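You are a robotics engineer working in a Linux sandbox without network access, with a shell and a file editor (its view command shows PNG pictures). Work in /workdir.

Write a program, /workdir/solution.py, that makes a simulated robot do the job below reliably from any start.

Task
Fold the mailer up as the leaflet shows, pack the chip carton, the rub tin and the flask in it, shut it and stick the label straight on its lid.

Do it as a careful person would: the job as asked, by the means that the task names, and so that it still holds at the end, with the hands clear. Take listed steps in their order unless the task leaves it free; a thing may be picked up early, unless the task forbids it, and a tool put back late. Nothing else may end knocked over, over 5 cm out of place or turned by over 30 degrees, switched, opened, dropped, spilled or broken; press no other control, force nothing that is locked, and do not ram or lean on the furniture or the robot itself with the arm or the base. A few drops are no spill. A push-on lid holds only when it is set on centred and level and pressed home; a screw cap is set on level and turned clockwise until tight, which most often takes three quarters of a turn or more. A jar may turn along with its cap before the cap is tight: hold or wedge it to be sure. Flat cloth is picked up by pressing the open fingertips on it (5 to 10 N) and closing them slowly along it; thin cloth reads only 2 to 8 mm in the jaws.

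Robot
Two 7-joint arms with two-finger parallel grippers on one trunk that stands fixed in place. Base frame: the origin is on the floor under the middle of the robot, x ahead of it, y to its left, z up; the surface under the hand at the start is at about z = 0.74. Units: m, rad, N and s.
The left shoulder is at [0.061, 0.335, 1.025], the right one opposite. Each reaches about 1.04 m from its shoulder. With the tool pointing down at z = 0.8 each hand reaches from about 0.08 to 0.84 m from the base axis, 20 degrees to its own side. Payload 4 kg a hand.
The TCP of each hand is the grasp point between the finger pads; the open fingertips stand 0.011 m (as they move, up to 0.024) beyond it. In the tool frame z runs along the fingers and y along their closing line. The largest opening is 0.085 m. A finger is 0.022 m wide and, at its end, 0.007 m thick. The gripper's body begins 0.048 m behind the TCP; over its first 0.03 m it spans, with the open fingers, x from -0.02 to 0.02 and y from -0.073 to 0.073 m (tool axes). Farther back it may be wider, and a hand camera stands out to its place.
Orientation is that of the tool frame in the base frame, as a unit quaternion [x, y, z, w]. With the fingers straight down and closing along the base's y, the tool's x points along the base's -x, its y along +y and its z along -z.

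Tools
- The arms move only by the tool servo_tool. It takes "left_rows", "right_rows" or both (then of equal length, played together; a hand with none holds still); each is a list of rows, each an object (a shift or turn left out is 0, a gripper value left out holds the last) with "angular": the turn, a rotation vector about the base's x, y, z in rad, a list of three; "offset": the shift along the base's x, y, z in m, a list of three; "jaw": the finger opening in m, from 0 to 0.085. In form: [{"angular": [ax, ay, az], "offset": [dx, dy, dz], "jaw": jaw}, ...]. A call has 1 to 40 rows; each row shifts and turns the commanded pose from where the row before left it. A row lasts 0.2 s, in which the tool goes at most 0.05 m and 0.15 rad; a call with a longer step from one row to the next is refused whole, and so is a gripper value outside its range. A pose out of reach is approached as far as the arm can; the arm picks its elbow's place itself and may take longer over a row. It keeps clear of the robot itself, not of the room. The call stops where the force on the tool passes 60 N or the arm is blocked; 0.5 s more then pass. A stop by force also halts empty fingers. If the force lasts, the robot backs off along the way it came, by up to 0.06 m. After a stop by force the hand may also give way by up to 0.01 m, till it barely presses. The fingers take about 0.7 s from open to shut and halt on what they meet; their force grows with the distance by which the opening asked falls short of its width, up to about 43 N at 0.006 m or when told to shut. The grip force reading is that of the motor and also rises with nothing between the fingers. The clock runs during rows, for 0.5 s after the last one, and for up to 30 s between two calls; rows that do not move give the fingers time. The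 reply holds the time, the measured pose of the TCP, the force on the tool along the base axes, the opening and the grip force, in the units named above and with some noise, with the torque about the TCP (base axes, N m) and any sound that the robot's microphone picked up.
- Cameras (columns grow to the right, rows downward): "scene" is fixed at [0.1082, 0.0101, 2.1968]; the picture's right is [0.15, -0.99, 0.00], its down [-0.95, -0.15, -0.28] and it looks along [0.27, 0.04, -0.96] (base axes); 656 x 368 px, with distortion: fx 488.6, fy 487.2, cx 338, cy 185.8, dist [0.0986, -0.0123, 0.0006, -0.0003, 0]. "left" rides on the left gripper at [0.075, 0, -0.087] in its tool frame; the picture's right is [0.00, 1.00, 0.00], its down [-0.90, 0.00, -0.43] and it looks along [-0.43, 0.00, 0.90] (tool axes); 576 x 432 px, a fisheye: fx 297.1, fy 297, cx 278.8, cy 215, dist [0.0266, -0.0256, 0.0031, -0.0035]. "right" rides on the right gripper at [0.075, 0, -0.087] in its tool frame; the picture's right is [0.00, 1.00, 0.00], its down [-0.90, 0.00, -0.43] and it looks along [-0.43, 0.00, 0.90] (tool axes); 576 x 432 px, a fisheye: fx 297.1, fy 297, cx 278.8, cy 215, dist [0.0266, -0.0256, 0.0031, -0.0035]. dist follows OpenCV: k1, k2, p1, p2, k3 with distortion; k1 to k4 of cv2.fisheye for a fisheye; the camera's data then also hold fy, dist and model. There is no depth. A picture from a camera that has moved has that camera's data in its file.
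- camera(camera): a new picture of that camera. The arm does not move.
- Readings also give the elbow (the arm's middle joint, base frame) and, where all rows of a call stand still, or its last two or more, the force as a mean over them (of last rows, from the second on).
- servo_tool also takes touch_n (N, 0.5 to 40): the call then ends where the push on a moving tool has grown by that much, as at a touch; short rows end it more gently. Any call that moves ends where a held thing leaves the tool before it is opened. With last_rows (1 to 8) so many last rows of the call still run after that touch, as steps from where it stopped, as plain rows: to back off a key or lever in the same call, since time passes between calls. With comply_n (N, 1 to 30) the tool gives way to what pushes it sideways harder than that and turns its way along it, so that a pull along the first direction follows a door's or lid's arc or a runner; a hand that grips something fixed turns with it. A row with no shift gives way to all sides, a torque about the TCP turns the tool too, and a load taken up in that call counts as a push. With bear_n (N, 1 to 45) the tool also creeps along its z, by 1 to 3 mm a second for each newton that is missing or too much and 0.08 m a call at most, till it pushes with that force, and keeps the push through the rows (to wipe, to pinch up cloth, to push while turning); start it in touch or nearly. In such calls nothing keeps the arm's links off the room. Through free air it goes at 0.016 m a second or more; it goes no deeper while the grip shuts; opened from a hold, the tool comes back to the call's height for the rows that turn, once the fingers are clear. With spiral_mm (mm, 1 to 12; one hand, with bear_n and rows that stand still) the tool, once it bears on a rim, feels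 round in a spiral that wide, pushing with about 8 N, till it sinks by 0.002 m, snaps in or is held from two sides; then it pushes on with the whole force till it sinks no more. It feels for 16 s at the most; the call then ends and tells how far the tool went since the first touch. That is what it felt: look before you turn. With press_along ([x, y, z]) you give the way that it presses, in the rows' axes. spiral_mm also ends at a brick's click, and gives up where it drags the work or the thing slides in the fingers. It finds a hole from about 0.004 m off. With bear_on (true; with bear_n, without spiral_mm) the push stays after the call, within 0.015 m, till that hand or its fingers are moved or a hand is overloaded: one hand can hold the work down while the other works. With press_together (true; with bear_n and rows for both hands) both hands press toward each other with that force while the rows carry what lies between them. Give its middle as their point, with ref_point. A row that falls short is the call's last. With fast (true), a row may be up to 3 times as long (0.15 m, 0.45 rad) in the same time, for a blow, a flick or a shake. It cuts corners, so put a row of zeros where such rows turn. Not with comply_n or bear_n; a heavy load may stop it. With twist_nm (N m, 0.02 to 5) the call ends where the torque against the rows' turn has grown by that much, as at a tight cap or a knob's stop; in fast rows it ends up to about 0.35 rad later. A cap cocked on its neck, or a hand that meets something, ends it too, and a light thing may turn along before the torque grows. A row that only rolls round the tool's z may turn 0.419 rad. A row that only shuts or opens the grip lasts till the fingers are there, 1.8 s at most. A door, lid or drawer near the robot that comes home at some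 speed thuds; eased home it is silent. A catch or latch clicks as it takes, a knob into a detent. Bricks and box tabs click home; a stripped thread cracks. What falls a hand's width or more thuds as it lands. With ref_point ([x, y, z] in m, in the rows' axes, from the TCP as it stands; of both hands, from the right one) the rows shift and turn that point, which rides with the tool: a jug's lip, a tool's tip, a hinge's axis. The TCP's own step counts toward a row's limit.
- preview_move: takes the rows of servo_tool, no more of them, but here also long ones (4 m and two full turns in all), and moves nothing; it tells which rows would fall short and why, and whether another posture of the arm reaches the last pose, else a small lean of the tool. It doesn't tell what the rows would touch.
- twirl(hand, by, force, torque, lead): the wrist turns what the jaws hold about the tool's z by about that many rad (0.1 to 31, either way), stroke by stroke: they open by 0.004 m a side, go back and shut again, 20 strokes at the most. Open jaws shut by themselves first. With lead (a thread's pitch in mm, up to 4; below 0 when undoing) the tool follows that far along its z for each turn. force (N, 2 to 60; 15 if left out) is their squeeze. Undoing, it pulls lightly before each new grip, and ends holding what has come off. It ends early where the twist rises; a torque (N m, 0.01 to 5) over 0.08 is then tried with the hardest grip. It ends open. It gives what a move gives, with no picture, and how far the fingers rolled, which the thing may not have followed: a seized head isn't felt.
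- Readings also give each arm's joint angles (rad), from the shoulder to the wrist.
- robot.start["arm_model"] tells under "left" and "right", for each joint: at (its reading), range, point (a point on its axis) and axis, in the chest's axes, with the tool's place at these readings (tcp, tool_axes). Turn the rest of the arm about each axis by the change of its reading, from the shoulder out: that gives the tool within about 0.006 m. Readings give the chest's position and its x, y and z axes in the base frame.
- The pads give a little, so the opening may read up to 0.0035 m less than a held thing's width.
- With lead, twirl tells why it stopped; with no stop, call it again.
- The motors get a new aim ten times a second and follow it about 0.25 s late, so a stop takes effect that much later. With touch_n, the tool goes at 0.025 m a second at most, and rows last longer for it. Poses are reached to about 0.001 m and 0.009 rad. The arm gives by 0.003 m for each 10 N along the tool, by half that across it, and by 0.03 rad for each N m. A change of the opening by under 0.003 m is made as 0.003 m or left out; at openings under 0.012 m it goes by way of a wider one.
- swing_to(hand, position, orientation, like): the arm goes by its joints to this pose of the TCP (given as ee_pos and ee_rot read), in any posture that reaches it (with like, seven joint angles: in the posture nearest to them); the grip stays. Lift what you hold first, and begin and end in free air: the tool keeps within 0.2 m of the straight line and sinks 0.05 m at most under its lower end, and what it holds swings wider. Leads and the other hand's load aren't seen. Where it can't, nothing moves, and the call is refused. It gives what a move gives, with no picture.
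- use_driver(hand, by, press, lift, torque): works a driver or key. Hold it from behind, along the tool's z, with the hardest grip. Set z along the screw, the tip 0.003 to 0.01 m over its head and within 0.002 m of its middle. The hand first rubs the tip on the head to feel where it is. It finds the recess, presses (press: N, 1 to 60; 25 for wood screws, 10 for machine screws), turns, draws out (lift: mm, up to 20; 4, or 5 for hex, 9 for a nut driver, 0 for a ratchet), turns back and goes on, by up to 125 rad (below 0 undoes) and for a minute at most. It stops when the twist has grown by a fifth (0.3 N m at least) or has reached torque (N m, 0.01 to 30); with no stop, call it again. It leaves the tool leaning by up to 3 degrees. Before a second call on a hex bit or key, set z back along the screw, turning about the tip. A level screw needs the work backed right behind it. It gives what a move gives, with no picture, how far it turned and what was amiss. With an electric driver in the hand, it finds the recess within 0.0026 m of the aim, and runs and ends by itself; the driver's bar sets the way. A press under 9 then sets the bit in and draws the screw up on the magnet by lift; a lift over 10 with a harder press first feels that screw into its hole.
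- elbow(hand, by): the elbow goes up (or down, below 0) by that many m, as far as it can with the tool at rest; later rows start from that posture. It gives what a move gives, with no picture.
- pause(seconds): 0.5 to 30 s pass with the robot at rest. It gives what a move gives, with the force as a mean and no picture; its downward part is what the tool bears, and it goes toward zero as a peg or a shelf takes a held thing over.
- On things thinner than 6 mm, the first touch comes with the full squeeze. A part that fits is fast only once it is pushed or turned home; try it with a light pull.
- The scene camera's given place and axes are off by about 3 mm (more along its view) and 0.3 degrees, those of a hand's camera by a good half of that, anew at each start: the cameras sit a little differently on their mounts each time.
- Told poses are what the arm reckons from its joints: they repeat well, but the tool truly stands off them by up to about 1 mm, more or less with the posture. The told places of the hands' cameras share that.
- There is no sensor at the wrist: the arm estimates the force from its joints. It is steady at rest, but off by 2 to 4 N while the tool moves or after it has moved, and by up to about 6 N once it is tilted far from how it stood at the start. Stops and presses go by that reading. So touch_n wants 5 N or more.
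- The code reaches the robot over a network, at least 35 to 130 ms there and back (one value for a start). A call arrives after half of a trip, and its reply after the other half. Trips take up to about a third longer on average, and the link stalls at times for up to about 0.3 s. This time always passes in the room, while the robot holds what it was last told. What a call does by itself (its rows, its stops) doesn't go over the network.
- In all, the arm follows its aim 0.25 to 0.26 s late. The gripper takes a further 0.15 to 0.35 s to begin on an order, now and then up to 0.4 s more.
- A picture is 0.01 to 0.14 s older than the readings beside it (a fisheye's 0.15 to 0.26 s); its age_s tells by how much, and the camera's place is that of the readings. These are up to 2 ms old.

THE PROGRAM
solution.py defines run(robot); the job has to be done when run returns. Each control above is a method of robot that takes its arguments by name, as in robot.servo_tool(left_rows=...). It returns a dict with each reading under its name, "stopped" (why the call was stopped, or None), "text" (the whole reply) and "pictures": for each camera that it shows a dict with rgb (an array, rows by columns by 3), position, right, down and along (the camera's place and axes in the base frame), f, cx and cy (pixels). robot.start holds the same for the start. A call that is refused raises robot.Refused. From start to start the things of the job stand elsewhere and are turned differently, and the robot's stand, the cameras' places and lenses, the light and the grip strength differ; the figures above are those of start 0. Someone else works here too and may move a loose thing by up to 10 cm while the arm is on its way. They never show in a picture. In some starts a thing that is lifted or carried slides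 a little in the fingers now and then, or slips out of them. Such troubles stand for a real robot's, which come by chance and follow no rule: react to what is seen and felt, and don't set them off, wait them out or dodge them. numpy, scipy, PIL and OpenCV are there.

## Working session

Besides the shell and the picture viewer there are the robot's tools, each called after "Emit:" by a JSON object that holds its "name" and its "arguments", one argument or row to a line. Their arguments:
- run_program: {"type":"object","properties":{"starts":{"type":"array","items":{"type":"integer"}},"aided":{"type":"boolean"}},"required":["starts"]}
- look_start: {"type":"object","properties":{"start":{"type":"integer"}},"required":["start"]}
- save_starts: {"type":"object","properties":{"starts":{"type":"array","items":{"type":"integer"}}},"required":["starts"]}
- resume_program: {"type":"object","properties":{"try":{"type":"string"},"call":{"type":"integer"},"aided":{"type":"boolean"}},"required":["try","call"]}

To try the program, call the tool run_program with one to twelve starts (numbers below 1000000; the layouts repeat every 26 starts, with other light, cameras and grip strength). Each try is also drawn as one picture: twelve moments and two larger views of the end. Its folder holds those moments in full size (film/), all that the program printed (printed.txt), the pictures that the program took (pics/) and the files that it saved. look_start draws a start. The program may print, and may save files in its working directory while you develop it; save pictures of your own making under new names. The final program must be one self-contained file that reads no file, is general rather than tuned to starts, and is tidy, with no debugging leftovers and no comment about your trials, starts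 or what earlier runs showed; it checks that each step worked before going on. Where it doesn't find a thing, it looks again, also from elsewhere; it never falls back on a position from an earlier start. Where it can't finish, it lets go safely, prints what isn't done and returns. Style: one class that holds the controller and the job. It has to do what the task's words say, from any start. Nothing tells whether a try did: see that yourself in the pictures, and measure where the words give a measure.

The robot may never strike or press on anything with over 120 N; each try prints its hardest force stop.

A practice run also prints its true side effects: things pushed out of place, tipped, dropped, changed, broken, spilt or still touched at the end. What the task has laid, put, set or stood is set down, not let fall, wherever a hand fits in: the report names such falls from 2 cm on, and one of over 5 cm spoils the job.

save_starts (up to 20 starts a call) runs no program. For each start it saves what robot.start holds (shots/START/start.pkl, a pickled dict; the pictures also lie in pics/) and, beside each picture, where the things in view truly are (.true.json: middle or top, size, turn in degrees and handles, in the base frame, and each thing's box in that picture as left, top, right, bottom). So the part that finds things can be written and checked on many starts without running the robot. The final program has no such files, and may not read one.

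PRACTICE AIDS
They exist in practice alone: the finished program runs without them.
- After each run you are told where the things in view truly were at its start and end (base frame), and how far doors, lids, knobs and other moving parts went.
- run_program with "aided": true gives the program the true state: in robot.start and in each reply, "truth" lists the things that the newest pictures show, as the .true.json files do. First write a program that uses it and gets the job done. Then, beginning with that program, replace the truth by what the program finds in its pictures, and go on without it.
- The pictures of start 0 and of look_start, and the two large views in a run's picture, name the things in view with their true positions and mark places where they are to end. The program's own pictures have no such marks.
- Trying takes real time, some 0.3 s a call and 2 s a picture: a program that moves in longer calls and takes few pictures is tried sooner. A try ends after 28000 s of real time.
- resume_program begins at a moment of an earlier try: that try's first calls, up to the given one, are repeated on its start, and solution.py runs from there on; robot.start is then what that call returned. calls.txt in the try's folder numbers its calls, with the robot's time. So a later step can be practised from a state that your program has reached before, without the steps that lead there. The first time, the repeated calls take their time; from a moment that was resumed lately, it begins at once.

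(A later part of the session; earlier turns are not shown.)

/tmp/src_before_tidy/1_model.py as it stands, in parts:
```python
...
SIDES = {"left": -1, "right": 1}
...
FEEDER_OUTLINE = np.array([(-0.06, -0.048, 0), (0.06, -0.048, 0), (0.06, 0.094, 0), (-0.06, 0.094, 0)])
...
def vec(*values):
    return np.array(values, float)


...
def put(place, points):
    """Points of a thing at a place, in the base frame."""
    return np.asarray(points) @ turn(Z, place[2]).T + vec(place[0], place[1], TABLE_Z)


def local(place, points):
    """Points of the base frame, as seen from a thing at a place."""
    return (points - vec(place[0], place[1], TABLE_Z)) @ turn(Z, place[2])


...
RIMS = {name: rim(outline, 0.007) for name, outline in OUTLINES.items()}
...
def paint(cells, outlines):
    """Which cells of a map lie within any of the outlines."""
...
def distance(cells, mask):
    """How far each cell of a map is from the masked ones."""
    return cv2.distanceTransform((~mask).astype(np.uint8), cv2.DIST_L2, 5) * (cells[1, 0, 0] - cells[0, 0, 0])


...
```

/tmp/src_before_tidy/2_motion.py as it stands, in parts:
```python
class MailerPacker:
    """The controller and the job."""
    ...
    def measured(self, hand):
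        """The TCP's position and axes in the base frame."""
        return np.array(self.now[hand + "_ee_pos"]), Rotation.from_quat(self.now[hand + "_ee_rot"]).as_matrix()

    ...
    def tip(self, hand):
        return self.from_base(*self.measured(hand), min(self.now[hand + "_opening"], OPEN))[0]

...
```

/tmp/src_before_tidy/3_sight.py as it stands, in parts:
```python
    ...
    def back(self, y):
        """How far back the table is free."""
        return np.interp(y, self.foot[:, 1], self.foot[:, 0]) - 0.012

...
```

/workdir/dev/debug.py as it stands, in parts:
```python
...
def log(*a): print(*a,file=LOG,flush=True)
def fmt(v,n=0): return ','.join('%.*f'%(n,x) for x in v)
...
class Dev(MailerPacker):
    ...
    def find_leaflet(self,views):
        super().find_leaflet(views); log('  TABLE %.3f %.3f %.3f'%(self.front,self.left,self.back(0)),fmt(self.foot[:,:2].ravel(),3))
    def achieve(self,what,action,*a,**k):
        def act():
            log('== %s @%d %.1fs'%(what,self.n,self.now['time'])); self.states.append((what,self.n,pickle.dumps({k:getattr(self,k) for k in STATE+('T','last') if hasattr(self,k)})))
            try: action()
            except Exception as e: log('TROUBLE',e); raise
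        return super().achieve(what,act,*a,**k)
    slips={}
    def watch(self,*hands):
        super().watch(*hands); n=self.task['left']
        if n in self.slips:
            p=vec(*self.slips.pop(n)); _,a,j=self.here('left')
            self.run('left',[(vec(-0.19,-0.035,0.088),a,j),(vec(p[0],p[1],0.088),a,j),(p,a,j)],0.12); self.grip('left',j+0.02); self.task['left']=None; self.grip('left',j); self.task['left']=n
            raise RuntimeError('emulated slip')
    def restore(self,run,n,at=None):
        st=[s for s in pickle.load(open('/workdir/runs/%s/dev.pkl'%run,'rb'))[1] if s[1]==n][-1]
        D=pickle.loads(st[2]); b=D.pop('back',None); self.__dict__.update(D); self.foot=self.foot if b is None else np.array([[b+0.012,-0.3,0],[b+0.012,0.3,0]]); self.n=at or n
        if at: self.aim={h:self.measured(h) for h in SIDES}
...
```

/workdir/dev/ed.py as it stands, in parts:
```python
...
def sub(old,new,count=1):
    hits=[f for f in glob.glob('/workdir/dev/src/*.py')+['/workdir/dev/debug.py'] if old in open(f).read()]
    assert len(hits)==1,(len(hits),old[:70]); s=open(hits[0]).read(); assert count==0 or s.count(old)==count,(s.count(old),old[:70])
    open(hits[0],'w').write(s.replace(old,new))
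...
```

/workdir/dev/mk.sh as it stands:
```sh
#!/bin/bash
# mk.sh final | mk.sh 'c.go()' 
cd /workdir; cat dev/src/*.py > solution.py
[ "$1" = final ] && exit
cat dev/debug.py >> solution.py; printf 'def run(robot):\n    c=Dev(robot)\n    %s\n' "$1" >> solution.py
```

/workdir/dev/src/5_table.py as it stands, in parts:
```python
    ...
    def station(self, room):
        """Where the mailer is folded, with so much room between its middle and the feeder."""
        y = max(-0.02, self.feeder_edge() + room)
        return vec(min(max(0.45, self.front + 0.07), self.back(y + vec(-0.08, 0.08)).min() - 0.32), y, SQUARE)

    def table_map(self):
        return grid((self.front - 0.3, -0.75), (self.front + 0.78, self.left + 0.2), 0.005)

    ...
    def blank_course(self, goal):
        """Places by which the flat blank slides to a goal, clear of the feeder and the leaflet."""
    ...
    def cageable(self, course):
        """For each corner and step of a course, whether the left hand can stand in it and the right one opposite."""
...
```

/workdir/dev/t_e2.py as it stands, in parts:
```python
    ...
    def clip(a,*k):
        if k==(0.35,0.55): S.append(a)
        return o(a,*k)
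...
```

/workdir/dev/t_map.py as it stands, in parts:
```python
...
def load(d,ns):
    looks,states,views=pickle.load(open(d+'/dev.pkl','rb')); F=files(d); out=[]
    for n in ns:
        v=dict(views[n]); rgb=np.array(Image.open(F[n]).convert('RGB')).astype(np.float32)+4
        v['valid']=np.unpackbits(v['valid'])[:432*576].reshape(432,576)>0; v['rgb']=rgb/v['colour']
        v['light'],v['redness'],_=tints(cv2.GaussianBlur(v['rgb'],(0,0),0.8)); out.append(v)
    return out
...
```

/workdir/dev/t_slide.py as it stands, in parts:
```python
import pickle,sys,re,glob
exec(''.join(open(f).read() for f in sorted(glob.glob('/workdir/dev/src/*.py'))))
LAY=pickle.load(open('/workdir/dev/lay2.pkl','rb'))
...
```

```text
truly, at the start (base frame, m): mailer middle [0.635, 0.078, 0.741], turned 91.0 degrees; chip carton middle [0.542, 0.399, 0.748], turned 175.0 degrees; mailer inside top [0.631, 0.078, 0.743], turned 91.0 degrees; rub tin middle [0.461, 0.301, 0.748], turned 111.0 degrees; flask middle [0.789, 0.342, 0.748], turned -11.0 degrees; label middle [0.474, -0.415, 0.815], turned -75.0 degrees; mailer left back ear middle [0.544, -0.044, 0.741], turned to 0.0 degrees (shut 90.0, open 0.0); mailer left lid wing middle [0.449, -0.038, 0.741], turned to 0.0 degrees (shut 90.0, open 0.0); mailer left wall top middle [0.637, -0.095, 0.741], turned to 0.0 degrees (shut 90.0, open 0.0); mailer left outer wall middle [0.637, -0.056, 0.741], turned to -0.0 degrees (shut 90.0, open 0.0); mailer left inner wall middle [0.638, -0.133, 0.741], turned to 0.0 degrees (shut 90.0, open 0.0); mailer back wall middle [0.541, 0.077, 0.741], turned to -0.0 degrees (shut 90.0, open 0.0); mailer lid middle [0.448, 0.076, 0.741], turned to -0.0 degrees (shut 90.0, open 0.0); mailer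 right inner wall middle [0.633, 0.289, 0.741], turned to 0.0 degrees (shut 90.0, open 0.0); mailer left front ear middle [0.73, -0.043, 0.741], turned to -0.0 degrees (shut 90.0, open 0.0); mailer right wall top middle [0.634, 0.251, 0.741], turned to 0.0 degrees (shut 90.0, open 0.0)
truly, at the end (base frame, m): label middle [0.534, 0.077, 0.812], turned -91.0 degrees; mailer left wall top middle [0.533, 0.198, 0.813], turned to 83.0 degrees (shut 90.0, open 0.0); mailer right wall top middle [0.53, 0.008, 0.812], turned to 92.2 degrees (shut 90.0, open 0.0); mailer left outer wall middle [0.533, 0.201, 0.777], turned to 89.7 degrees (shut 90.0, open 0.0); mailer right outer wall middle [0.53, 0.004, 0.777], turned to 89.6 degrees (shut 90.0, open 0.0); mailer left inner wall middle [0.533, 0.194, 0.778], turned to 96.3 degrees (shut 90.0, open 0.0); mailer right inner wall middle [0.53, 0.011, 0.777], turned to 87.2 degrees (shut 90.0, open 0.0); mailer left lid wing middle [0.534, 0.188, 0.784], turned to 93.7 degrees (shut 90.0, open 0.0); mailer right lid wing middle [0.532, 0.019, 0.784], turned to 97.0 degrees (shut 90.0, open 0.0); label feeder middle [0.508, -0.406, 0.777], turned -75.0 degrees; mailer lid middle [0.532, 0.103, 0.81], turned to 91.5 degrees (shut 90.0, open 0.0); mailer front wall middle [0.472, 0.104, 0.777], turned to 89.4 degrees (shut 90.0, open 0.0); mailer tuck flap middle [0.475, 0.103, 0.776], turned to 88.1 degrees (shut 90.0, open 0.0); mailer back wall middle [0.59, 0.102, 0.777], turned to 90.8 degrees (shut 90.0, open 0.0)
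truly, parts that move: mailer left back ear turns from 90 (shut) to 0 (open) degrees: 0 at the start, -68.7 to 149.3 on the way, 89.5 at the end; mailer left lid wing turns from 90 (shut) to 0 (open) degrees: 0 at the start, 0 to 164.4 on the way, 93.7 at the end; mailer left wall top turns from 90 (shut) to 0 (open) degrees: 0 at the start, 0 to 85.2 on the way, 83 at the end; mailer left outer wall turns from 90 (shut) to 0 (open) degrees: -0 at the start, -0 to 90.4 on the way, 89.7 at the end; mailer left inner wall turns from 90 (shut) to 0 (open) degrees: 0 at the start, 0 to 134.7 on the way, 96.3 at the end; mailer back wall turns from 90 (shut) to 0 (open) degrees: -0 at the start, -0 to 160.2 on the way, 90.8 at the end; mailer lid turns from 90 (shut) to 0 (open) degrees: -0 at the start, -1.2 to 91.5 on the way, 91.5 at the end; mailer right inner wall turns from 90 (shut) to 0 (open) degrees: 0 at the start, 0 to 100.1 on the way, 87.2 at the end
Trying to pack the flask: stopped in row 4 (left hand): the held thing left the tool; the commanded pose is now the measured one

start 564: the program ran to its end; ended at 1167 s after 537 calls; force stops 0; side effects: none; picture: runs/075_start564/film.png
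truly, at the start (base frame, m): mailer middle [0.491, -0.014, 0.741], turned -154.0 degrees; chip carton middle [0.57, 0.258, 0.748], turned -34.0 degrees; mailer inside top [0.492, -0.018, 0.743], turned -154.0 degrees; rub tin middle [0.361, 0.38, 0.748], turned 68.0 degrees; flask middle [0.703, 0.245, 0.748], turned 133.0 degrees; label middle [0.439, -0.358, 0.815], turned -82.0 degrees; mailer back wall middle [0.532, -0.099, 0.741], turned to -0.0 degrees (shut 90.0, open 0.0); mailer lid middle [0.573, -0.182, 0.741], turned to -0.0 degrees (shut 90.0, open 0.0); mailer left back ear middle [0.641, -0.044, 0.741], turned to 0.0 degrees (shut 90.0, open 0.0); mailer right back ear middle [0.423, -0.151, 0.741], turned to 0.0 degrees (shut 90.0, open 0.0); mailer left lid wing middle [0.675, -0.132, 0.741], turned to 0.0 degrees (shut 90.0, open 0.0); mailer right lid wing middle [0.471, -0.232, 0.741], turned to 0.0 degrees (shut 90.0, open 0.0); mailer left outer wall middle [0.611, 0.045, 0.741], turned to -0.0 degrees (shut 90.0, open 0.0); mailer right outer wall middle [0.37, -0.073, 0.741], turned to -0.0 degrees (shut 90.0, open 0.0); mailer tuck flap middle [0.613, -0.262, 0.741], turned to -0.0 degrees (shut 90.0, open 0.0); mailer front wall middle [0.449, 0.071, 0.741], turned to 0.0 degrees (shut 90.0, open 0.0)
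truly, at the end (base frame, m): label middle [0.535, 0.075, 0.812], turned -91.0 degrees; label feeder middle [0.473, -0.353, 0.777], turned -82.0 degrees; mailer right wall top middle [0.534, 0.006, 0.813], turned to 84.6 degrees (shut 90.0, open 0.0); mailer left wall top middle [0.536, 0.196, 0.812], turned to 91.4 degrees (shut 90.0, open 0.0); mailer left outer wall middle [0.536, 0.199, 0.777], turned to 89.6 degrees (shut 90.0, open 0.0); mailer right outer wall middle [0.534, 0.002, 0.777], turned to 89.6 degrees (shut 90.0, open 0.0); mailer right inner wall middle [0.534, 0.009, 0.778], turned to 94.8 degrees (shut 90.0, open 0.0); mailer left inner wall middle [0.536, 0.192, 0.777], turned to 88.0 degrees (shut 90.0, open 0.0); mailer left lid wing middle [0.537, 0.186, 0.784], turned to 94.5 degrees (shut 90.0, open 0.0); mailer right lid wing middle [0.536, 0.017, 0.784], turned to 96.1 degrees (shut 90.0, open 0.0); mailer lid middle [0.535, 0.101, 0.81], turned to 91.5 degrees (shut 90.0, open 0.0); mailer front wall middle [0.475, 0.101, 0.777], turned to 89.4 degrees (shut 90.0, open 0.0); mailer tuck flap middle [0.479, 0.101, 0.776], turned to 88.1 degrees (shut 90.0, open 0.0); mailer back wall middle [0.593, 0.1, 0.777], turned to 90.8 degrees (shut 90.0, open 0.0); leaflet middle [0.916, -0.038, 0.873], turned -90.0 degrees
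truly, parts that move: mailer back wall turns from 90 (shut) to 0 (open) degrees: -0 at the start, -0 to 158.5 on the way, 90.8 at the end; mailer lid turns from 90 (shut) to 0 (open) degrees: -0 at the start, -0.9 to 91.5 on the way, 91.5 at the end; mailer left back ear turns from 90 (shut) to 0 (open) degrees: 0 at the start, -66.7 to 146.5 on the way, 89.5 at the end; mailer right back ear turns from 90 (shut) to 0 (open) degrees: 0 at the start, -66.7 to 150 on the way, 89.5 at the end; mailer left lid wing turns from 90 (shut) to 0 (open) degrees: 0 at the start, 0 to 164.4 on the way, 94.5 at the end; mailer right lid wing turns from 90 (shut) to 0 (open) degrees: 0 at the start, 0 to 166.1 on the way, 96.1 at the end; mailer left outer wall turns from 90 (shut) to 0 (open) degrees: -0 at the start, -0 to 90.3 on the way, 89.6 at the end; mailer right outer wall turns from 90 (shut) to 0 (open) degrees: -0 at the start, -0.9 to 90.4 on the way, 89.6 at the end

start 565: the program ran to its end; ended at 1332 s after 580 calls; force stops 0; side effects: none; picture: runs/075_start565/film.png
truly, at the start (base frame, m): mailer middle [0.505, -0.181, 0.741], turned 64.0 degrees; chip carton middle [0.424, 0.209, 0.748], turned -95.0 degrees; mailer inside top [0.501, -0.179, 0.743], turned 64.0 degrees; rub tin middle [0.333, 0.291, 0.748], turned -93.0 degrees; flask middle [0.526, 0.316, 0.748], turned 84.0 degrees; label middle [0.335, -0.494, 0.815], turned -77.0 degrees; mailer left front ear middle [0.535, -0.331, 0.741], turned to -0.0 degrees (shut 90.0, open 0.0); mailer left outer wall middle [0.446, -0.301, 0.741], turned to -0.0 degrees (shut 90.0, open 0.0); mailer left wall top middle [0.429, -0.336, 0.741], turned to 0.0 degrees (shut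 90.0, open 0.0); mailer left inner wall middle [0.412, -0.37, 0.741], turned to 0.0 degrees (shut 90.0, open 0.0); mailer front wall middle [0.59, -0.222, 0.741], turned to 0.0 degrees (shut 90.0, open 0.0); label feeder middle [0.369, -0.486, 0.777], turned -77.0 degrees; mailer left back ear middle [0.368, -0.249, 0.741], turned to 0.0 degrees (shut 90.0, open 0.0); mailer back wall middle [0.42, -0.139, 0.741], turned to -0.0 degrees (shut 90.0, open 0.0); mailer right inner wall middle [0.598, 0.009, 0.741], turned to 0.0 degrees (shut 90.0, open 0.0); leaflet middle [0.799, -0.179, 0.873], turned -106.0 degrees
truly, at the end (base frame, m): mailer middle [0.529, 0.099, 0.741], turned -90.0 degrees; label middle [0.529, 0.072, 0.812], turned -90.0 degrees; mailer left wall top middle [0.529, 0.194, 0.813], turned to 88.7 degrees (shut 90.0, open 0.0); mailer right wall top middle [0.528, 0.004, 0.812], turned to 93.0 degrees (shut 90.0, open 0.0); mailer left outer wall middle [0.529, 0.197, 0.777], turned to 89.6 degrees (shut 90.0, open 0.0); mailer right outer wall middle [0.528, 0.0, 0.777], turned to 89.6 degrees (shut 90.0, open 0.0); mailer left inner wall middle [0.529, 0.19, 0.778], turned to 90.7 degrees (shut 90.0, open 0.0); mailer left lid wing middle [0.53, 0.184, 0.784], turned to 94.5 degrees (shut 90.0, open 0.0); mailer right inner wall middle [0.528, 0.007, 0.777], turned to 86.4 degrees (shut 90.0, open 0.0); mailer right lid wing middle [0.53, 0.014, 0.784], turned to 94.5 degrees (shut 90.0, open 0.0); leaflet middle [0.799, -0.179, 0.873], turned -106.0 degrees; mailer lid middle [0.529, 0.099, 0.81], turned to 91.5 degrees (shut 90.0, open 0.0); mailer front wall middle [0.469, 0.099, 0.777], turned to 89.4 degrees (shut 90.0, open 0.0);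 mailer tuck flap middle [0.472, 0.099, 0.776], turned to 88.1 degrees (shut 90.0, open 0.0); mailer back wall middle [0.587, 0.099, 0.777], turned to 90.8 degrees (shut 90.0, open 0.0); label feeder middle [0.369, -0.486, 0.777], turned -77.0 degrees
truly, parts that move: mailer left front ear turns from 90 (shut) to 0 (open) degrees: -0 at the start, -67.1 to 152.6 on the way, 89.5 at the end; mailer left outer wall turns from 90 (shut) to 0 (open) degrees: -0 at the start, -0 to 90.3 on the way, 89.6 at the end; mailer left wall top turns from 90 (shut) to 0 (open) degrees: 0 at the start, 0 to 92.7 on the way, 88.7 at the end; mailer left inner wall turns from 90 (shut) to 0 (open) degrees: 0 at the start, 0 to 111.4 on the way, 90.7 at the end; mailer front wall turns from 90 (shut) to 0 (open) degrees: 0 at the start, 0 to 160 on the way, 89.4 at the end; mailer left back ear turns from 90 (shut) to 0 (open) degrees: 0 at the start, -67.6 to 149.3 on the way, 89.5 at the end; mailer back wall turns from 90 (shut) to 0 (open) degrees: -0 at the start, -0 to 159.6 on the way, 90.8 at the end; mailer right inner wall turns from 90 (shut) to 0 (open) degrees: 0 at the start, 0 to 109.4 on the way, 86.4 at the end

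start 566: the program ran to its end; ended at 1290 s after 591 calls; force stops 0; side effects: none; picture: runs/075_start566/film.png
truly, at the start (base frame, m): mailer middle [0.525, 0.121, 0.741], turned -11.0 degrees; chip carton middle [0.369, 0.475, 0.748], turned -160.0 degrees; mailer inside top [0.526, 0.125, 0.743], turned -11.0 degrees; rub tin middle [0.362, 0.324, 0.748], turned 67.0 degrees; flask middle [0.525, 0.553, 0.748], turned 104.0 degrees; label middle [0.551, -0.197, 0.815], turned -91.0 degrees; mailer left front ear middle [0.389, 0.052, 0.741], turned to -0.0 degrees (shut 90.0, open 0.0); mailer front wall middle [0.508, 0.029, 0.741], turned to 0.0 degrees (shut 90.0, open 0.0); mailer left outer wall middle [0.394, 0.146, 0.741], turned to -0.0 degrees (shut 90.0, open 0.0); mailer left wall top middle [0.356, 0.154, 0.741], turned to 0.0 degrees (shut 90.0, open 0.0); mailer left inner wall middle [0.318, 0.161, 0.741], turned to 0.0 degrees (shut 90.0, open 0.0); mailer tuck flap middle [0.578, 0.393, 0.741], turned to -0.0 degrees (shut 90.0, open 0.0); label feeder middle [0.586, -0.198, 0.777], turned -91.0 degrees; mailer right front ear middle [0.627, 0.007, 0.741], turned to -0.0 degrees (shut 90.0, open 0.0); mailer left back ear middle [0.424, 0.235, 0.741], turned to 0.0 degrees (shut 90.0, open 0.0); mailer left lid wing middle [0.449, 0.327, 0.741], turned to 0.0 degrees (shut 90.0, open 0.0)
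truly, at the end (base frame, m): mailer middle [0.531, 0.165, 0.741], turned -91.0 degrees; label middle [0.531, 0.139, 0.812], turned -90.0 degrees; label feeder middle [0.586, -0.198, 0.777], turned -91.0 degrees; mailer right wall top middle [0.53, 0.07, 0.813], turned to 81.5 degrees (shut 90.0, open 0.0); mailer left wall top middle [0.533, 0.26, 0.812], turned to 91.8 degrees (shut 90.0, open 0.0); mailer right outer wall middle [0.53, 0.066, 0.777], turned to 89.7 degrees (shut 90.0, open 0.0); mailer left outer wall middle [0.533, 0.263, 0.777], turned to 89.6 degrees (shut 90.0, open 0.0); mailer right inner wall middle [0.53, 0.073, 0.779], turned to 97.9 degrees (shut 90.0, open 0.0); mailer left inner wall middle [0.533, 0.256, 0.777], turned to 87.6 degrees (shut 90.0, open 0.0); mailer right lid wing middle [0.532, 0.081, 0.784], turned to 97.5 degrees (shut 90.0, open 0.0); mailer lid middle [0.532, 0.165, 0.81], turned to 91.5 degrees (shut 90.0, open 0.0); mailer front wall middle [0.472, 0.166, 0.777], turned to 89.4 degrees (shut 90.0, open 0.0); mailer tuck flap middle [0.475, 0.166, 0.776], turned to 88.1 degrees (shut 90.0, open 0.0); mailer back wall middle [0.59, 0.164, 0.777], turned to 90.8 degrees (shut 90.0, open 0.0)
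truly, parts that move: mailer left front ear turns from 90 (shut) to 0 (open) degrees: -0 at the start, -62.1 to 150 on the way, 89.5 at the end; mailer front wall turns from 90 (shut) to 0 (open) degrees: 0 at the start, 0 to 158.5 on the way, 89.4 at the end; mailer left outer wall turns from 90 (shut) to 0 (open) degrees: -0 at the start, -0 to 90.3 on the way, 89.6 at the end; mailer left wall top turns from 90 (shut) to 0 (open) degrees: 0 at the start, -0.8 to 92.7 on the way, 91.8 at the end; mailer left inner wall turns from 90 (shut) to 0 (open) degrees: 0 at the start, 0 to 111.5 on the way, 87.6 at the end; mailer tuck flap turns from 90 (shut) to 0 (open) degrees: -0 at the start, -0.1 to 112.9 on the way, 88.1 at the end; mailer right front ear turns from 90 (shut) to 0 (open) degrees: -0 at the start, -62.1 to 150.6 on the way, 89.5 at the end; mailer left back ear turns from 90 (shut) to 0 (open) degrees: 0 at the start, -65.3 to 149.4 on the way, 89.5 at the end
Trying to pack the rub tin: stopped in row 15 (left hand): the held thing left the tool; the commanded pose is now the measured one
Trying to pack the rub tin: stopped in row 16 (left hand): the held thing left the tool; the commanded pose is now the measured one

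start 569: the program ran to its end; ended at 217 s after 89 calls; force stops 0; side effects: none; picture: runs/075_start569/film.png
truly, at the start (base frame, m): mailer middle [0.699, 0.047, 0.741], turned 93.0 degrees; chip carton middle [0.468, 0.3, 0.748], turned -174.0 degrees; mailer inside top [0.695, 0.046, 0.743], turned 93.0 degrees; rub tin middle [0.418, 0.184, 0.748], turned -128.0 degrees; flask middle [0.609, 0.376, 0.748], turned 97.0 degrees; label middle [0.572, -0.368, 0.815], turned -78.0 degrees; mailer left lid wing middle [0.518, -0.077, 0.741], turned to 0.0 degrees (shut 90.0, open 0.0); mailer tuck flap middle [0.423, 0.031, 0.741], turned to -0.0 degrees (shut 90.0, open 0.0); mailer lid middle [0.512, 0.036, 0.741], turned to -0.0 degrees (shut 90.0, open 0.0); mailer right lid wing middle [0.505, 0.149, 0.741], turned to 0.0 degrees (shut 90.0, open 0.0); mailer left back ear middle [0.613, -0.08, 0.741], turned to 0.0 degrees (shut 90.0, open 0.0); mailer back wall middle [0.604, 0.041, 0.741], turned to -0.0 degrees (shut 90.0, open 0.0); mailer right back ear middle [0.599, 0.163, 0.741], turned to 0.0 degrees (shut 90.0, open 0.0); mailer right inner wall middle [0.687, 0.257, 0.741], turned to 0.0 degrees (shut 90.0, open 0.0); mailer right wall top middle [0.689, 0.219, 0.741], turned to 0.0 degrees (shut 90.0, open 0.0); mailer left outer wall middle [0.706, -0.087, 0.741], turned to -0.0 degrees (shut 90.0, open 0.0)
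truly, at the end (base frame, m): mailer middle [0.66, -0.066, 0.742], turned 60.0 degrees; chip carton middle [0.468, 0.35, 0.748], turned -174.0 degrees; mailer inside top [0.657, -0.064, 0.743], turned 60.0 degrees; rub tin middle [0.392, 0.453, 0.748], turned -128.0 degrees; flask middle [0.609, 0.376, 0.748], turned 97.0 degrees; label middle [0.572, -0.368, 0.815], turned -78.0 degrees; mailer left back ear middle [0.518, -0.124, 0.742], turned to 0.0 degrees (shut 90.0, open 0.0); mailer left wall top middle [0.573, -0.215, 0.742], turned to -0.1 degrees (shut 90.0, open 0.0); mailer left inner wall middle [0.554, -0.248, 0.742], turned to 0.1 degrees (shut 90.0, open 0.0); mailer left outer wall middle [0.593, -0.182, 0.742], turned to 0.0 degrees (shut 90.0, open 0.0); mailer left lid wing middle [0.441, -0.069, 0.742], turned to 0.0 degrees (shut 90.0, open 0.0); mailer right lid wing middle [0.555, 0.127, 0.742], turned to 0.1 degrees (shut 90.0, open 0.0); label feeder middle [0.606, -0.361, 0.777], turned -78.0 degrees; mailer tuck flap middle [0.421, 0.073, 0.741], turned to 0.0 degrees (shut 90.0, open 0.0); mailer back wall middle [0.578, -0.018, 0.742], turned to 0.0 degrees (shut 90.0, open 0.0); mailer left front ear middle [0.68, -0.217, 0.742], turned to 0.0 degrees (shut 90.0, open 0.0)
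truly, parts that move: mailer left lid wing turns from 90 (shut) to 0 (open) degrees: 0 at the start, 0 to 0 on the way, 0 at the end; mailer tuck flap turns from 90 (shut) to 0 (open) degrees: -0 at the start, -0 to -0 on the way, 0 at the end; mailer lid turns from 90 (shut) to 0 (open) degrees: -0 at the start, -0 to -0 on the way, -0 at the end; mailer right lid wing turns from 90 (shut) to 0 (open) degrees: 0 at the start, 0 to 0.1 on the way, 0.1 at the end; mailer left back ear turns from 90 (shut) to 0 (open) degrees: 0 at the start, 0 to 0 on the way, 0 at the end; mailer back wall turns from 90 (shut) to 0 (open) degrees: -0 at the start, -0 to -0 on the way, 0 at the end; mailer right back ear turns from 90 (shut) to 0 (open) degrees: 0 at the start, 0 to 0.1 on the way, 0.1 at the end; mailer right inner wall turns from 90 (shut) to 0 (open) degrees: 0 at the start, 0 to 0 on the way, 0 at the end
Stopped: the mailer doesn't look as it should. Not done: lay the blank out, raise the front and back walls, close the left side, close the right side, pack the goods, shut the lid, stick the label on.

start 571: the program ran to its end; ended at 1236 s after 569 calls; force stops 0; side effects: none; picture: runs/075_start571/film.png
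truly, at the start (base frame, m): mailer middle [0.513, -0.008, 0.741], turned -115.0 degrees; chip carton middle [0.76, 0.327, 0.748], turned 36.0 degrees; mailer inside top [0.517, -0.009, 0.743], turned -115.0 degrees; rub tin middle [0.513, 0.253, 0.748], turned -140.0 degrees; flask middle [0.734, 0.181, 0.748], turned 92.0 degrees; label middle [0.665, -0.4, 0.815], turned -60.0 degrees; mailer right back ear middle [0.547, -0.157, 0.741], turned to 0.0 degrees (shut 90.0, open 0.0); mailer right wall top middle [0.441, -0.165, 0.741], turned to 0.0 degrees (shut 90.0, open 0.0); mailer right outer wall middle [0.457, -0.129, 0.741], turned to -0.0 degrees (shut 90.0, open 0.0); mailer right inner wall middle [0.425, -0.2, 0.741], turned to 0.0 degrees (shut 90.0, open 0.0); mailer right lid wing middle [0.636, -0.189, 0.741], turned to 0.0 degrees (shut 90.0, open 0.0); mailer left front ear middle [0.479, 0.141, 0.741], turned to -0.0 degrees (shut 90.0, open 0.0); mailer left inner wall middle [0.601, 0.184, 0.741], turned to 0.0 degrees (shut 90.0, open 0.0); mailer left wall top middle [0.585, 0.15, 0.741], turned to 0.0 degrees (shut 90.0, open 0.0); mailer back wall middle [0.599, -0.047, 0.741], turned to -0.0 degrees (shut 90.0, open 0.0); mailer right front ear middle [0.378, -0.079, 0.741], turned to -0.0 degrees (shut 90.0, open 0.0)
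truly, at the end (base frame, m): label middle [0.532, 0.072, 0.812], turned -88.0 degrees; mailer right wall top middle [0.535, 0.003, 0.813], turned to 80.2 degrees (shut 90.0, open 0.0); mailer left wall top middle [0.528, 0.193, 0.813], turned to 88.1 degrees (shut 90.0, open 0.0); mailer right outer wall middle [0.535, -0.001, 0.777], turned to 89.7 degrees (shut 90.0, open 0.0); mailer left outer wall middle [0.527, 0.196, 0.777], turned to 89.6 degrees (shut 90.0, open 0.0); mailer right inner wall middle [0.535, 0.006, 0.779], turned to 99.1 degrees (shut 90.0, open 0.0); mailer right lid wing middle [0.536, 0.014, 0.784], turned to 96.4 degrees (shut 90.0, open 0.0); mailer left inner wall middle [0.528, 0.189, 0.778], turned to 91.3 degrees (shut 90.0, open 0.0); label feeder middle [0.695, -0.383, 0.777], turned -60.0 degrees; mailer lid middle [0.532, 0.098, 0.81], turned to 91.5 degrees (shut 90.0, open 0.0); mailer front wall middle [0.472, 0.095, 0.777], turned to 89.4 degrees (shut 90.0, open 0.0); mailer tuck flap middle [0.475, 0.095, 0.776], turned to 88.1 degrees (shut 90.0, open 0.0); mailer back wall middle [0.59, 0.1, 0.777], turned to 90.8 degrees (shut 90.0, open 0.0)
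truly, parts that move: mailer right back ear turns from 90 (shut) to 0 (open) degrees: 0 at the start, -69.1 to 155.3 on the way, 89.5 at the end; mailer right wall top turns from 90 (shut) to 0 (open) degrees: 0 at the start, -1 to 81.7 on the way, 80.2 at the end; mailer right outer wall turns from 90 (shut) to 0 (open) degrees: -0 at the start, -0 to 90.4 on the way, 89.7 at the end; mailer right inner wall turns from 90 (shut) to 0 (open) degrees: 0 at the start, -0.2 to 133.7 on the way, 99.1 at the end; mailer right lid wing turns from 90 (shut) to 0 (open) degrees: 0 at the start, 0 to 166.1 on the way, 96.4 at the end; mailer left front ear turns from 90 (shut) to 0 (open) degrees: -0 at the start, -67.1 to 153.8 on the way, 89.5 at the end; mailer left inner wall turns from 90 (shut) to 0 (open) degrees: 0 at the start, 0 to 108.6 on the way, 91.3 at the end; mailer left wall top turns from 90 (shut) to 0 (open) degrees: 0 at the start, 0 to 91.8 on the way, 88.1 at the end
```

View /workdir/runs/075_start569/film.png

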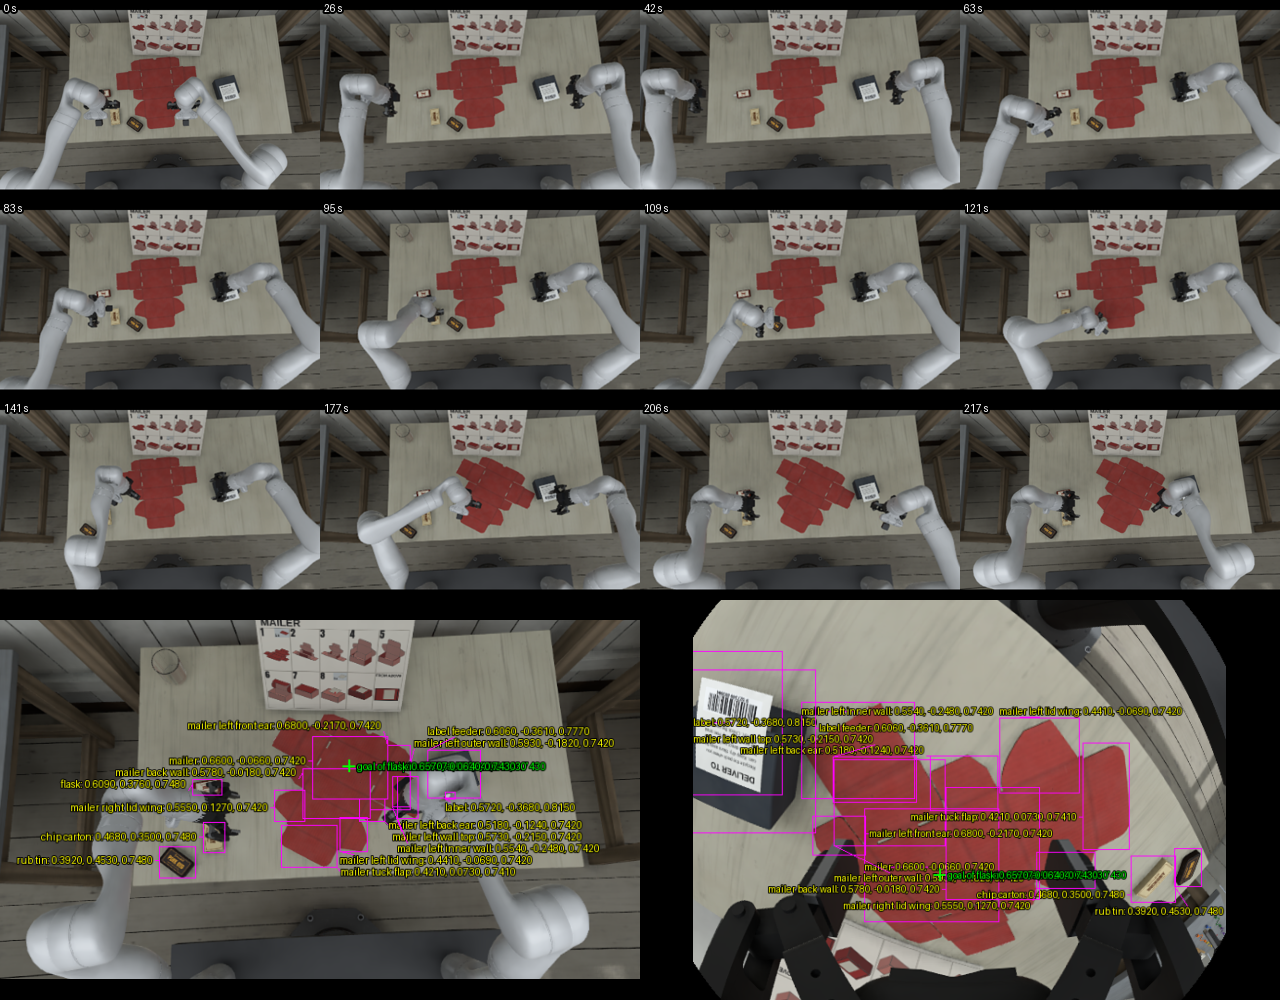

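```bash
cd /workdir; tail -45 runs/075_start569/calls.txt | cut -c1-170; ls runs/075_start569/pics | grep png | tail -12
```

```text
45 114.9 s pause
46 115.0 s camera
47 117.0 s servo_tool
48 118.4 s servo_tool
49 120.3 s servo_tool
50 121.2 s servo_tool
51 124.7 s servo_tool
52 125.7 s servo_tool
53 126.8 s servo_tool
54 128.0 s servo_tool
55 129.0 s servo_tool
56 130.2 s servo_tool
57 131.3 s pause
58 131.4 s camera
59 141.5 s servo_tool
60 142.6 s pause
61 142.7 s camera
62 143.8 s pause
63 143.9 s camera
64 147.7 s servo_tool
65 151.3 s servo_tool
66 152.4 s pause
67 152.5 s camera
68 153.6 s pause
69 153.7 s camera
70 155.0 s servo_tool
71 157.2 s servo_tool
72 163.6 s servo_tool
73 164.8 s servo_tool
74 168.5 s servo_tool
75 177.3 s servo_tool
76 178.5 s servo_tool
77 179.6 s pause
78 179.7 s camera
79 180.8 s pause
80 180.9 s camera
81 189.8 s servo_tool
82 190.8 s servo_tool
83 193.5 s servo_tool
84 205.8 s swing_to
85 214.7 s servo_tool
86 215.8 s pause
87 215.9 s camera
88 217.0 s pause
89 217.1 s camera
052_left.png
056_left.png
060_left.png
074_left.png
078_right.png
080_left.png
085_left.png
087_right.png
098_right.png
100_left.png
109_left.png
112_right.png
```

```bash
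cd /workdir/dev; ./mk.sh 'c.go(0,1)'
```

```text
(no output)
```

Emit:
{"name": "run_program", "arguments": {
  "starts": [569],
  "aided": true
}}

```text
start 569: the program ran to its end; ended at 218 s after 89 calls; force stops 0; side effects: none; picture: runs/076_start569/film.png
truly, at the start (base frame, m): mailer middle [0.699, 0.047, 0.741], turned 93.0 degrees; chip carton middle [0.468, 0.3, 0.748], turned -174.0 degrees; mailer inside top [0.695, 0.046, 0.743], turned 93.0 degrees; rub tin middle [0.418, 0.184, 0.748], turned -128.0 degrees; flask middle [0.609, 0.376, 0.748], turned 97.0 degrees; label middle [0.572, -0.368, 0.815], turned -78.0 degrees; mailer left lid wing middle [0.518, -0.077, 0.741], turned to 0.0 degrees (shut 90.0, open 0.0); mailer tuck flap middle [0.423, 0.031, 0.741], turned to -0.0 degrees (shut 90.0, open 0.0); mailer lid middle [0.512, 0.036, 0.741], turned to -0.0 degrees (shut 90.0, open 0.0); mailer right lid wing middle [0.505, 0.149, 0.741], turned to 0.0 degrees (shut 90.0, open 0.0); mailer left back ear middle [0.613, -0.08, 0.741], turned to 0.0 degrees (shut 90.0, open 0.0); mailer back wall middle [0.604, 0.041, 0.741], turned to -0.0 degrees (shut 90.0, open 0.0); mailer right back ear middle [0.599, 0.163, 0.741], turned to 0.0 degrees (shut 90.0, open 0.0); mailer right inner wall middle [0.687, 0.257, 0.741], turned to 0.0 degrees (shut 90.0, open 0.0); mailer right wall top middle [0.689, 0.219, 0.741], turned to 0.0 degrees (shut 90.0, open 0.0); mailer left outer wall middle [0.706, -0.087, 0.741], turned to -0.0 degrees (shut 90.0, open 0.0)
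truly, at the end (base frame, m): mailer middle [0.663, -0.06, 0.742], turned 62.0 degrees; chip carton middle [0.468, 0.35, 0.748], turned -174.0 degrees; mailer inside top [0.659, -0.058, 0.743], turned 62.0 degrees; rub tin middle [0.392, 0.453, 0.748], turned -128.0 degrees; flask middle [0.609, 0.376, 0.748], turned 97.0 degrees; label middle [0.572, -0.368, 0.815], turned -78.0 degrees; mailer left back ear middle [0.524, -0.124, 0.742], turned to 0.0 degrees (shut 90.0, open 0.0); mailer left inner wall middle [0.564, -0.247, 0.742], turned to 0.1 degrees (shut 90.0, open 0.0); mailer left wall top middle [0.582, -0.213, 0.742], turned to -0.1 degrees (shut 90.0, open 0.0); mailer left outer wall middle [0.6, -0.179, 0.742], turned to 0.0 degrees (shut 90.0, open 0.0); mailer left lid wing middle [0.444, -0.073, 0.742], turned to 0.0 degrees (shut 90.0, open 0.0); mailer right lid wing middle [0.551, 0.128, 0.742], turned to 0.1 degrees (shut 90.0, open 0.0); label feeder middle [0.606, -0.361, 0.777], turned -78.0 degrees; mailer back wall middle [0.579, -0.016, 0.742], turned to -0.0 degrees (shut 90.0, open 0.0); mailer tuck flap middle [0.419, 0.069, 0.742], turned to 0.0 degrees (shut 90.0, open 0.0); mailer left front ear middle [0.688, -0.211, 0.742], turned to 0.0 degrees (shut 90.0, open 0.0)
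truly, parts that move: mailer left lid wing turns from 90 (shut) to 0 (open) degrees: 0 at the start, 0 to 0 on the way, 0 at the end; mailer tuck flap turns from 90 (shut) to 0 (open) degrees: -0 at the start, -0 to -0 on the way, 0 at the end; mailer lid turns from 90 (shut) to 0 (open) degrees: -0 at the start, -0 to -0 on the way, -0 at the end; mailer right lid wing turns from 90 (shut) to 0 (open) degrees: 0 at the start, 0 to 0.1 on the way, 0.1 at the end; mailer left back ear turns from 90 (shut) to 0 (open) degrees: 0 at the start, 0 to 0 on the way, 0 at the end; mailer back wall turns from 90 (shut) to 0 (open) degrees: -0 at the start, -0 to -0 on the way, -0 at the end; mailer right back ear turns from 90 (shut) to 0 (open) degrees: 0 at the start, 0 to 0.1 on the way, 0.1 at the end; mailer right inner wall turns from 90 (shut) to 0 (open) degrees: 0 at the start, 0 to 0 on the way, 0 at the end
Stopped: the mailer doesn't look as it should. Not done: lay the blank out.
```

```bash
cd /workdir/dev; ./S -r 076 58 90; head -12 ../runs/076_start569/log.txt | cut -c1-200; grep TABLE ../runs/076_start569/log.txt
```

```text
59 144s travel<post l(148,132,201) F(-0,0,0)
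  FIT look [61, 63] 700,46,93 err (-1.2,-0.8,-0.0) share 0.97 m-85591  0.2s
== slide the blank square @63 145.9s
64 150s travel<slide_blank l(168,73,60) F(-0,-0,-0)
65 153s travel<slide_blank r(-167,-74,62) F(-2,0,0)
  FIT watch [67, 69] 699,47,93 err (0.4,-0.2,-0.1) share 0.79 m-52561  0.1s
70 157s slide_blank<act l(168,73,9) F(-1,-1,-0) r(-167,-74,9) F(-1,0,-0)
71 159s slide_blank<act l(163,68,1) F(0,-1,-0) r(-162,-69,1) F(-1,1,-1)
72 165s slide_blank<act l(-48,20,4) F(3,-2,5) r(-113,368,-0) F(-3,-1,1)  | mailer(663,-60,741,62,0)
73 166s slide_blank<act l(-48,21,61) F(-0,-1,-1) r(-113,368,60) F(0,1,-0)
74 169s travel<post r(-371,230,200) F(-1,-1,-0)
75 178s travel<post l(54,199,199) F(-1,-2,-2)
76 179s travel<post l(60,208,201) F(-2,-2,0)
  FIT look [78, 80] 599,-113,25 err (-80.4,-21.6,-37.1) share 0.11 m-51509  0.3s
81 191s travel<post l(207,200,202) F(-1,-1,-2)
82 192s travel<post l(210,201,203) F(-1,0,0)
83 194s rise<travel r(-391,301,300) F(0,-0,0)
84 207s travel<post*swing_to r(-391,300,300) F(-1,-1,0)
85 215s travel<post r(-218,223,201) F(-1,1,-0)
  FIT look [78, 80, 87, 89] 587,-66,-46 err (-48.8,-58.7,-107.7) share 0.09 m-113324  0.4s
END 218s
1 13s unwind<survey*swing_to r(500,-401,310) F(1,1,-0)  
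2 26s unwind<survey*swing_to l(500,420,310) F(0,-1,0)  
3 27s travel<survey l(520,480,310) F(0,-1,-1)  
4 33s travel<survey r(520,-100,310) F(1,-2,0)  
9 42s travel<survey r(519,-400,310) F(-0,1,0)  
10 48s travel<survey l(520,170,310) F(0,0,-1)  
  TABLE 0.334 0.578 0.843 0.843,-0.232,0.865,0.188
  FIT find_blank [6, 8, 12, 14] 700,46,93 err (-0.6,-1.1,0.1) share 0.99 m-107043  0.3s
  GOODS [6, 8, 12, 14] carton:(3.4,-0.7,6.0) tin:(0.8,-3.7,2.0) flask:(0.5,0.9,-1.0)
  LABEL [6, 8, 12, 14] (2.3,0.4,-0.2)
15 55s travel<post r(560,-244,200) F(-1,-1,-1)  
16 58s rise<travel l(419,361,300) F(0,-1,-2)  
  TABLE 0.334 0.578 0.843 0.843,-0.232,0.865,0.188
```

```bash
cd /workdir/dev; cat t_slide.py | head -40; cat > t_s2.py <<'E'
import sys,pickle,numpy as np
sys.path.insert(0,'/workdir')
src=''.join(open(f).read() for f in sorted(__import__('glob').glob('/workdir/dev/src/*.py')))
exec(src)
run=sys.argv[1]
looks,states,views=pickle.load(open('/workdir/runs/%s/dev.pkl'%run,'rb'))
for w,n,b in states:
    if 'slide' not in w: continue
    c=MailerPacker.__new__(MailerPacker); c.__dict__.update(pickle.loads(b))
    goal=c.station(0.29); course=c.blank_course(goal)
    print(w,n,c.box,goal,c.label)
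    cells=c.table_map(); fd=distance(cells,paint(cells,[put(c.label,FEEDER_OUTLINE)]))
    pts=np.vstack([r[0] for r in RIMS.values()])
    runs=np.cumprod(c.cageable(course),1).sum(1); print(runs,len(course))
    for p in course[::2]:
        q=put(p,pts); r,k=np.round((q[:,:2]-cells[0,0,:2])/0.005).astype(int).T
        print(np.round(p*[1000,1000,1]),'feeder %.3f leaflet %.3f'%(fd[r.clip(0,len(fd)-1),k].min(),(c.back(q[:,1])-q[:,0]).min()))
E
python t_s2.py 076_start569 | tail -50
```

```text
import pickle,sys,re,glob
exec(''.join(open(f).read() for f in sorted(glob.glob('/workdir/dev/src/*.py'))))
LAY=pickle.load(open('/workdir/dev/lay2.pkl','rb'))
rng=np.random.default_rng(int(sys.argv[1])); pts=np.vstack([r[0] for r in RIMS.values()])
for n in map(int,sys.argv[2:]):
    L=LAY[n]; res=[]
    for k in range(3):
        c=MailerPacker.__new__(MailerPacker); c.front,c.left,c.foot,c.label=L['front'],L['left'],L['foot'],L['label']; c.goods={g:L[g] for g in GOODS}
        cells=c.table_map(); D=distance(cells,(cells[...,0]>c.back(cells[...,1]))|paint(cells,[put(c.label,FEEDER_OUTLINE)]))
        def gap(p): r,q=np.round((put(p,pts)[:,:2]-cells[0,0,:2])/0.005).astype(int).T; return D[r.clip(0,len(D)-1),q.clip(0,D.shape[1]-1)].min()
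        for _ in range(50):
            c.box=L['mailer']+(k>0)*rng.uniform(-1,1,3)*[0.06,0.06,10]
            if k==0 or gap(c.box)>0.02 and c.box[0]>c.front+0.05: break
        g=1; b0=c.box.copy()
        for i in range(10):
            if c.blank_ready(): res.append('%d/%.0f'%(i,g*1000) if i else '0'); break
            course=c.blank_course(c.station(0.29)); runs=np.cumprod(c.cageable(course),1).sum(1)
            if not runs.any(): res.append('STUCK%s<-%s'%(np.round(c.box,2),np.round(b0,2))); break
            g=min(g,*[gap(p) for p in course[1:runs.max()+1]]); c.box=course[runs.max()]+rng.normal(size=3)*[0.0015,0.0015,0.7]; c.box[2]=wrap(c.box[2])
        else: res.append('LOOP')
    print(n,'(%.2f %.2f)'%(c.front,c.back(0)),*res,end=' | ',flush=True)
[679.  26.  78.] feeder 0.070 leaflet 0.023
[667.  17.  71.] feeder 0.061 leaflet 0.022
[655.   7.  63.] feeder 0.067 leaflet 0.024
[641.  -1.  56.] feeder 0.080 leaflet 0.029
[627. -10.  48.] feeder 0.094 leaflet 0.023
[612. -17.  41.] feeder 0.105 leaflet 0.019
[597. -24.  34.] feeder 0.108 leaflet 0.019
[581. -31.  26.] feeder 0.117 leaflet 0.023
[564. -36.  19.] feeder 0.126 leaflet 0.031
[547. -40.  11.] feeder 0.134 leaflet 0.044
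[531. -44.   4.] feeder 0.124 leaflet 0.061
[519. -46.  -4.] feeder 0.112 leaflet 0.076
[510. -46. -12.] feeder 0.103 leaflet 0.081
[501. -45. -20.] feeder 0.097 leaflet 0.091
[493. -43. -27.] feeder 0.094 leaflet 0.105
[485. -40. -35.] feeder 0.070 leaflet 0.117
[477. -36. -43.] feeder 0.054 leaflet 0.112
[470. -32. -51.] feeder 0.048 leaflet 0.097
[464. -27. -59.] feeder 0.049 leaflet 0.085
[459. -21. -67.] feeder 0.054 leaflet 0.078
[455. -15. -74.] feeder 0.063 leaflet 0.075
[452.  -9. -82.] feeder 0.069 leaflet 0.076
[450.  -2. -90.] feeder 0.075 leaflet 0.081
slide the blank square 63 [6.99884846e-01 4.58578390e-02 9.29530015e+01] [ 4.50000000e-01 -2.14832173e-03 -9.00000000e+01] [  0.57283026  -0.37012651 -78.18310003]
[ 0  0 16 28] 49
[700.  46.  93.] feeder 0.091 leaflet 0.007
[690.  36.  86.] feeder 0.084 leaflet 0.023
[679.  26.  78.] feeder 0.070 leaflet 0.023
[667.  17.  71.] feeder 0.061 leaflet 0.022
[655.   8.  63.] feeder 0.067 leaflet 0.024
[641.  -1.  56.] feeder 0.080 leaflet 0.029
[627. -10.  48.] feeder 0.094 leaflet 0.023
[612. -17.  41.] feeder 0.105 leaflet 0.019
[597. -24.  34.] feeder 0.108 leaflet 0.019
[581. -30.  26.] feeder 0.117 leaflet 0.023
[564. -36.  19.] feeder 0.126 leaflet 0.031
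[547. -40.  11.] feeder 0.134 leaflet 0.044
[531. -44.   4.] feeder 0.124 leaflet 0.061
[519. -46.  -4.] feeder 0.112 leaflet 0.076
[510. -46. -12.] feeder 0.103 leaflet 0.081
[501. -45. -19.] feeder 0.097 leaflet 0.091
[493. -43. -27.] feeder 0.094 leaflet 0.105
[485. -40. -35.] feeder 0.070 leaflet 0.118
[477. -36. -43.] feeder 0.054 leaflet 0.112
[470. -32. -51.] feeder 0.048 leaflet 0.097
[464. -27. -59.] feeder 0.049 leaflet 0.085
[459. -21. -66.] feeder 0.054 leaflet 0.078
[455. -15. -74.] feeder 0.063 leaflet 0.075
[452.  -9. -82.] feeder 0.069 leaflet 0.076
[450.  -2. -90.] feeder 0.075 leaflet 0.081
```

```bash
cd /workdir/dev; cat >> debug.py <<'E'
E
python - <<'E'
s=open('/workdir/dev/debug.py').read()
s=s.replace("    slips={}\n","""    slips={}; pieces=0
    def move(self,paths,*a,**k):
        if self.pieces and len(paths)==2 and len(paths['left'])>8:
            for i in range(0,len(paths['left']),self.pieces):
                super().move({h:p[i:i+self.pieces] for h,p in paths.items()},*a,**k)
                m=self.T['mailer']; pl=vec(*m['centre'][:2],m['yaw'])
                log('  NOTE in blank frame',*[fmt(local(pl,put(self.frame,self.tip(h)))*1000,1)+' tilt %.0f'%np.degrees(np.arccos(-self.measured(h)[1][2,2])) for h in SIDES])
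            return False
        return super().move(paths,*a,**k)
""")
open('/workdir/dev/debug.py','w').write(s)
E
./mk.sh "c.restore('076_start569',63); c.pieces=2; c.go(0,0,lambda:(c.slide_blank(),c.look('left')))"
```

```text
(no output)
```

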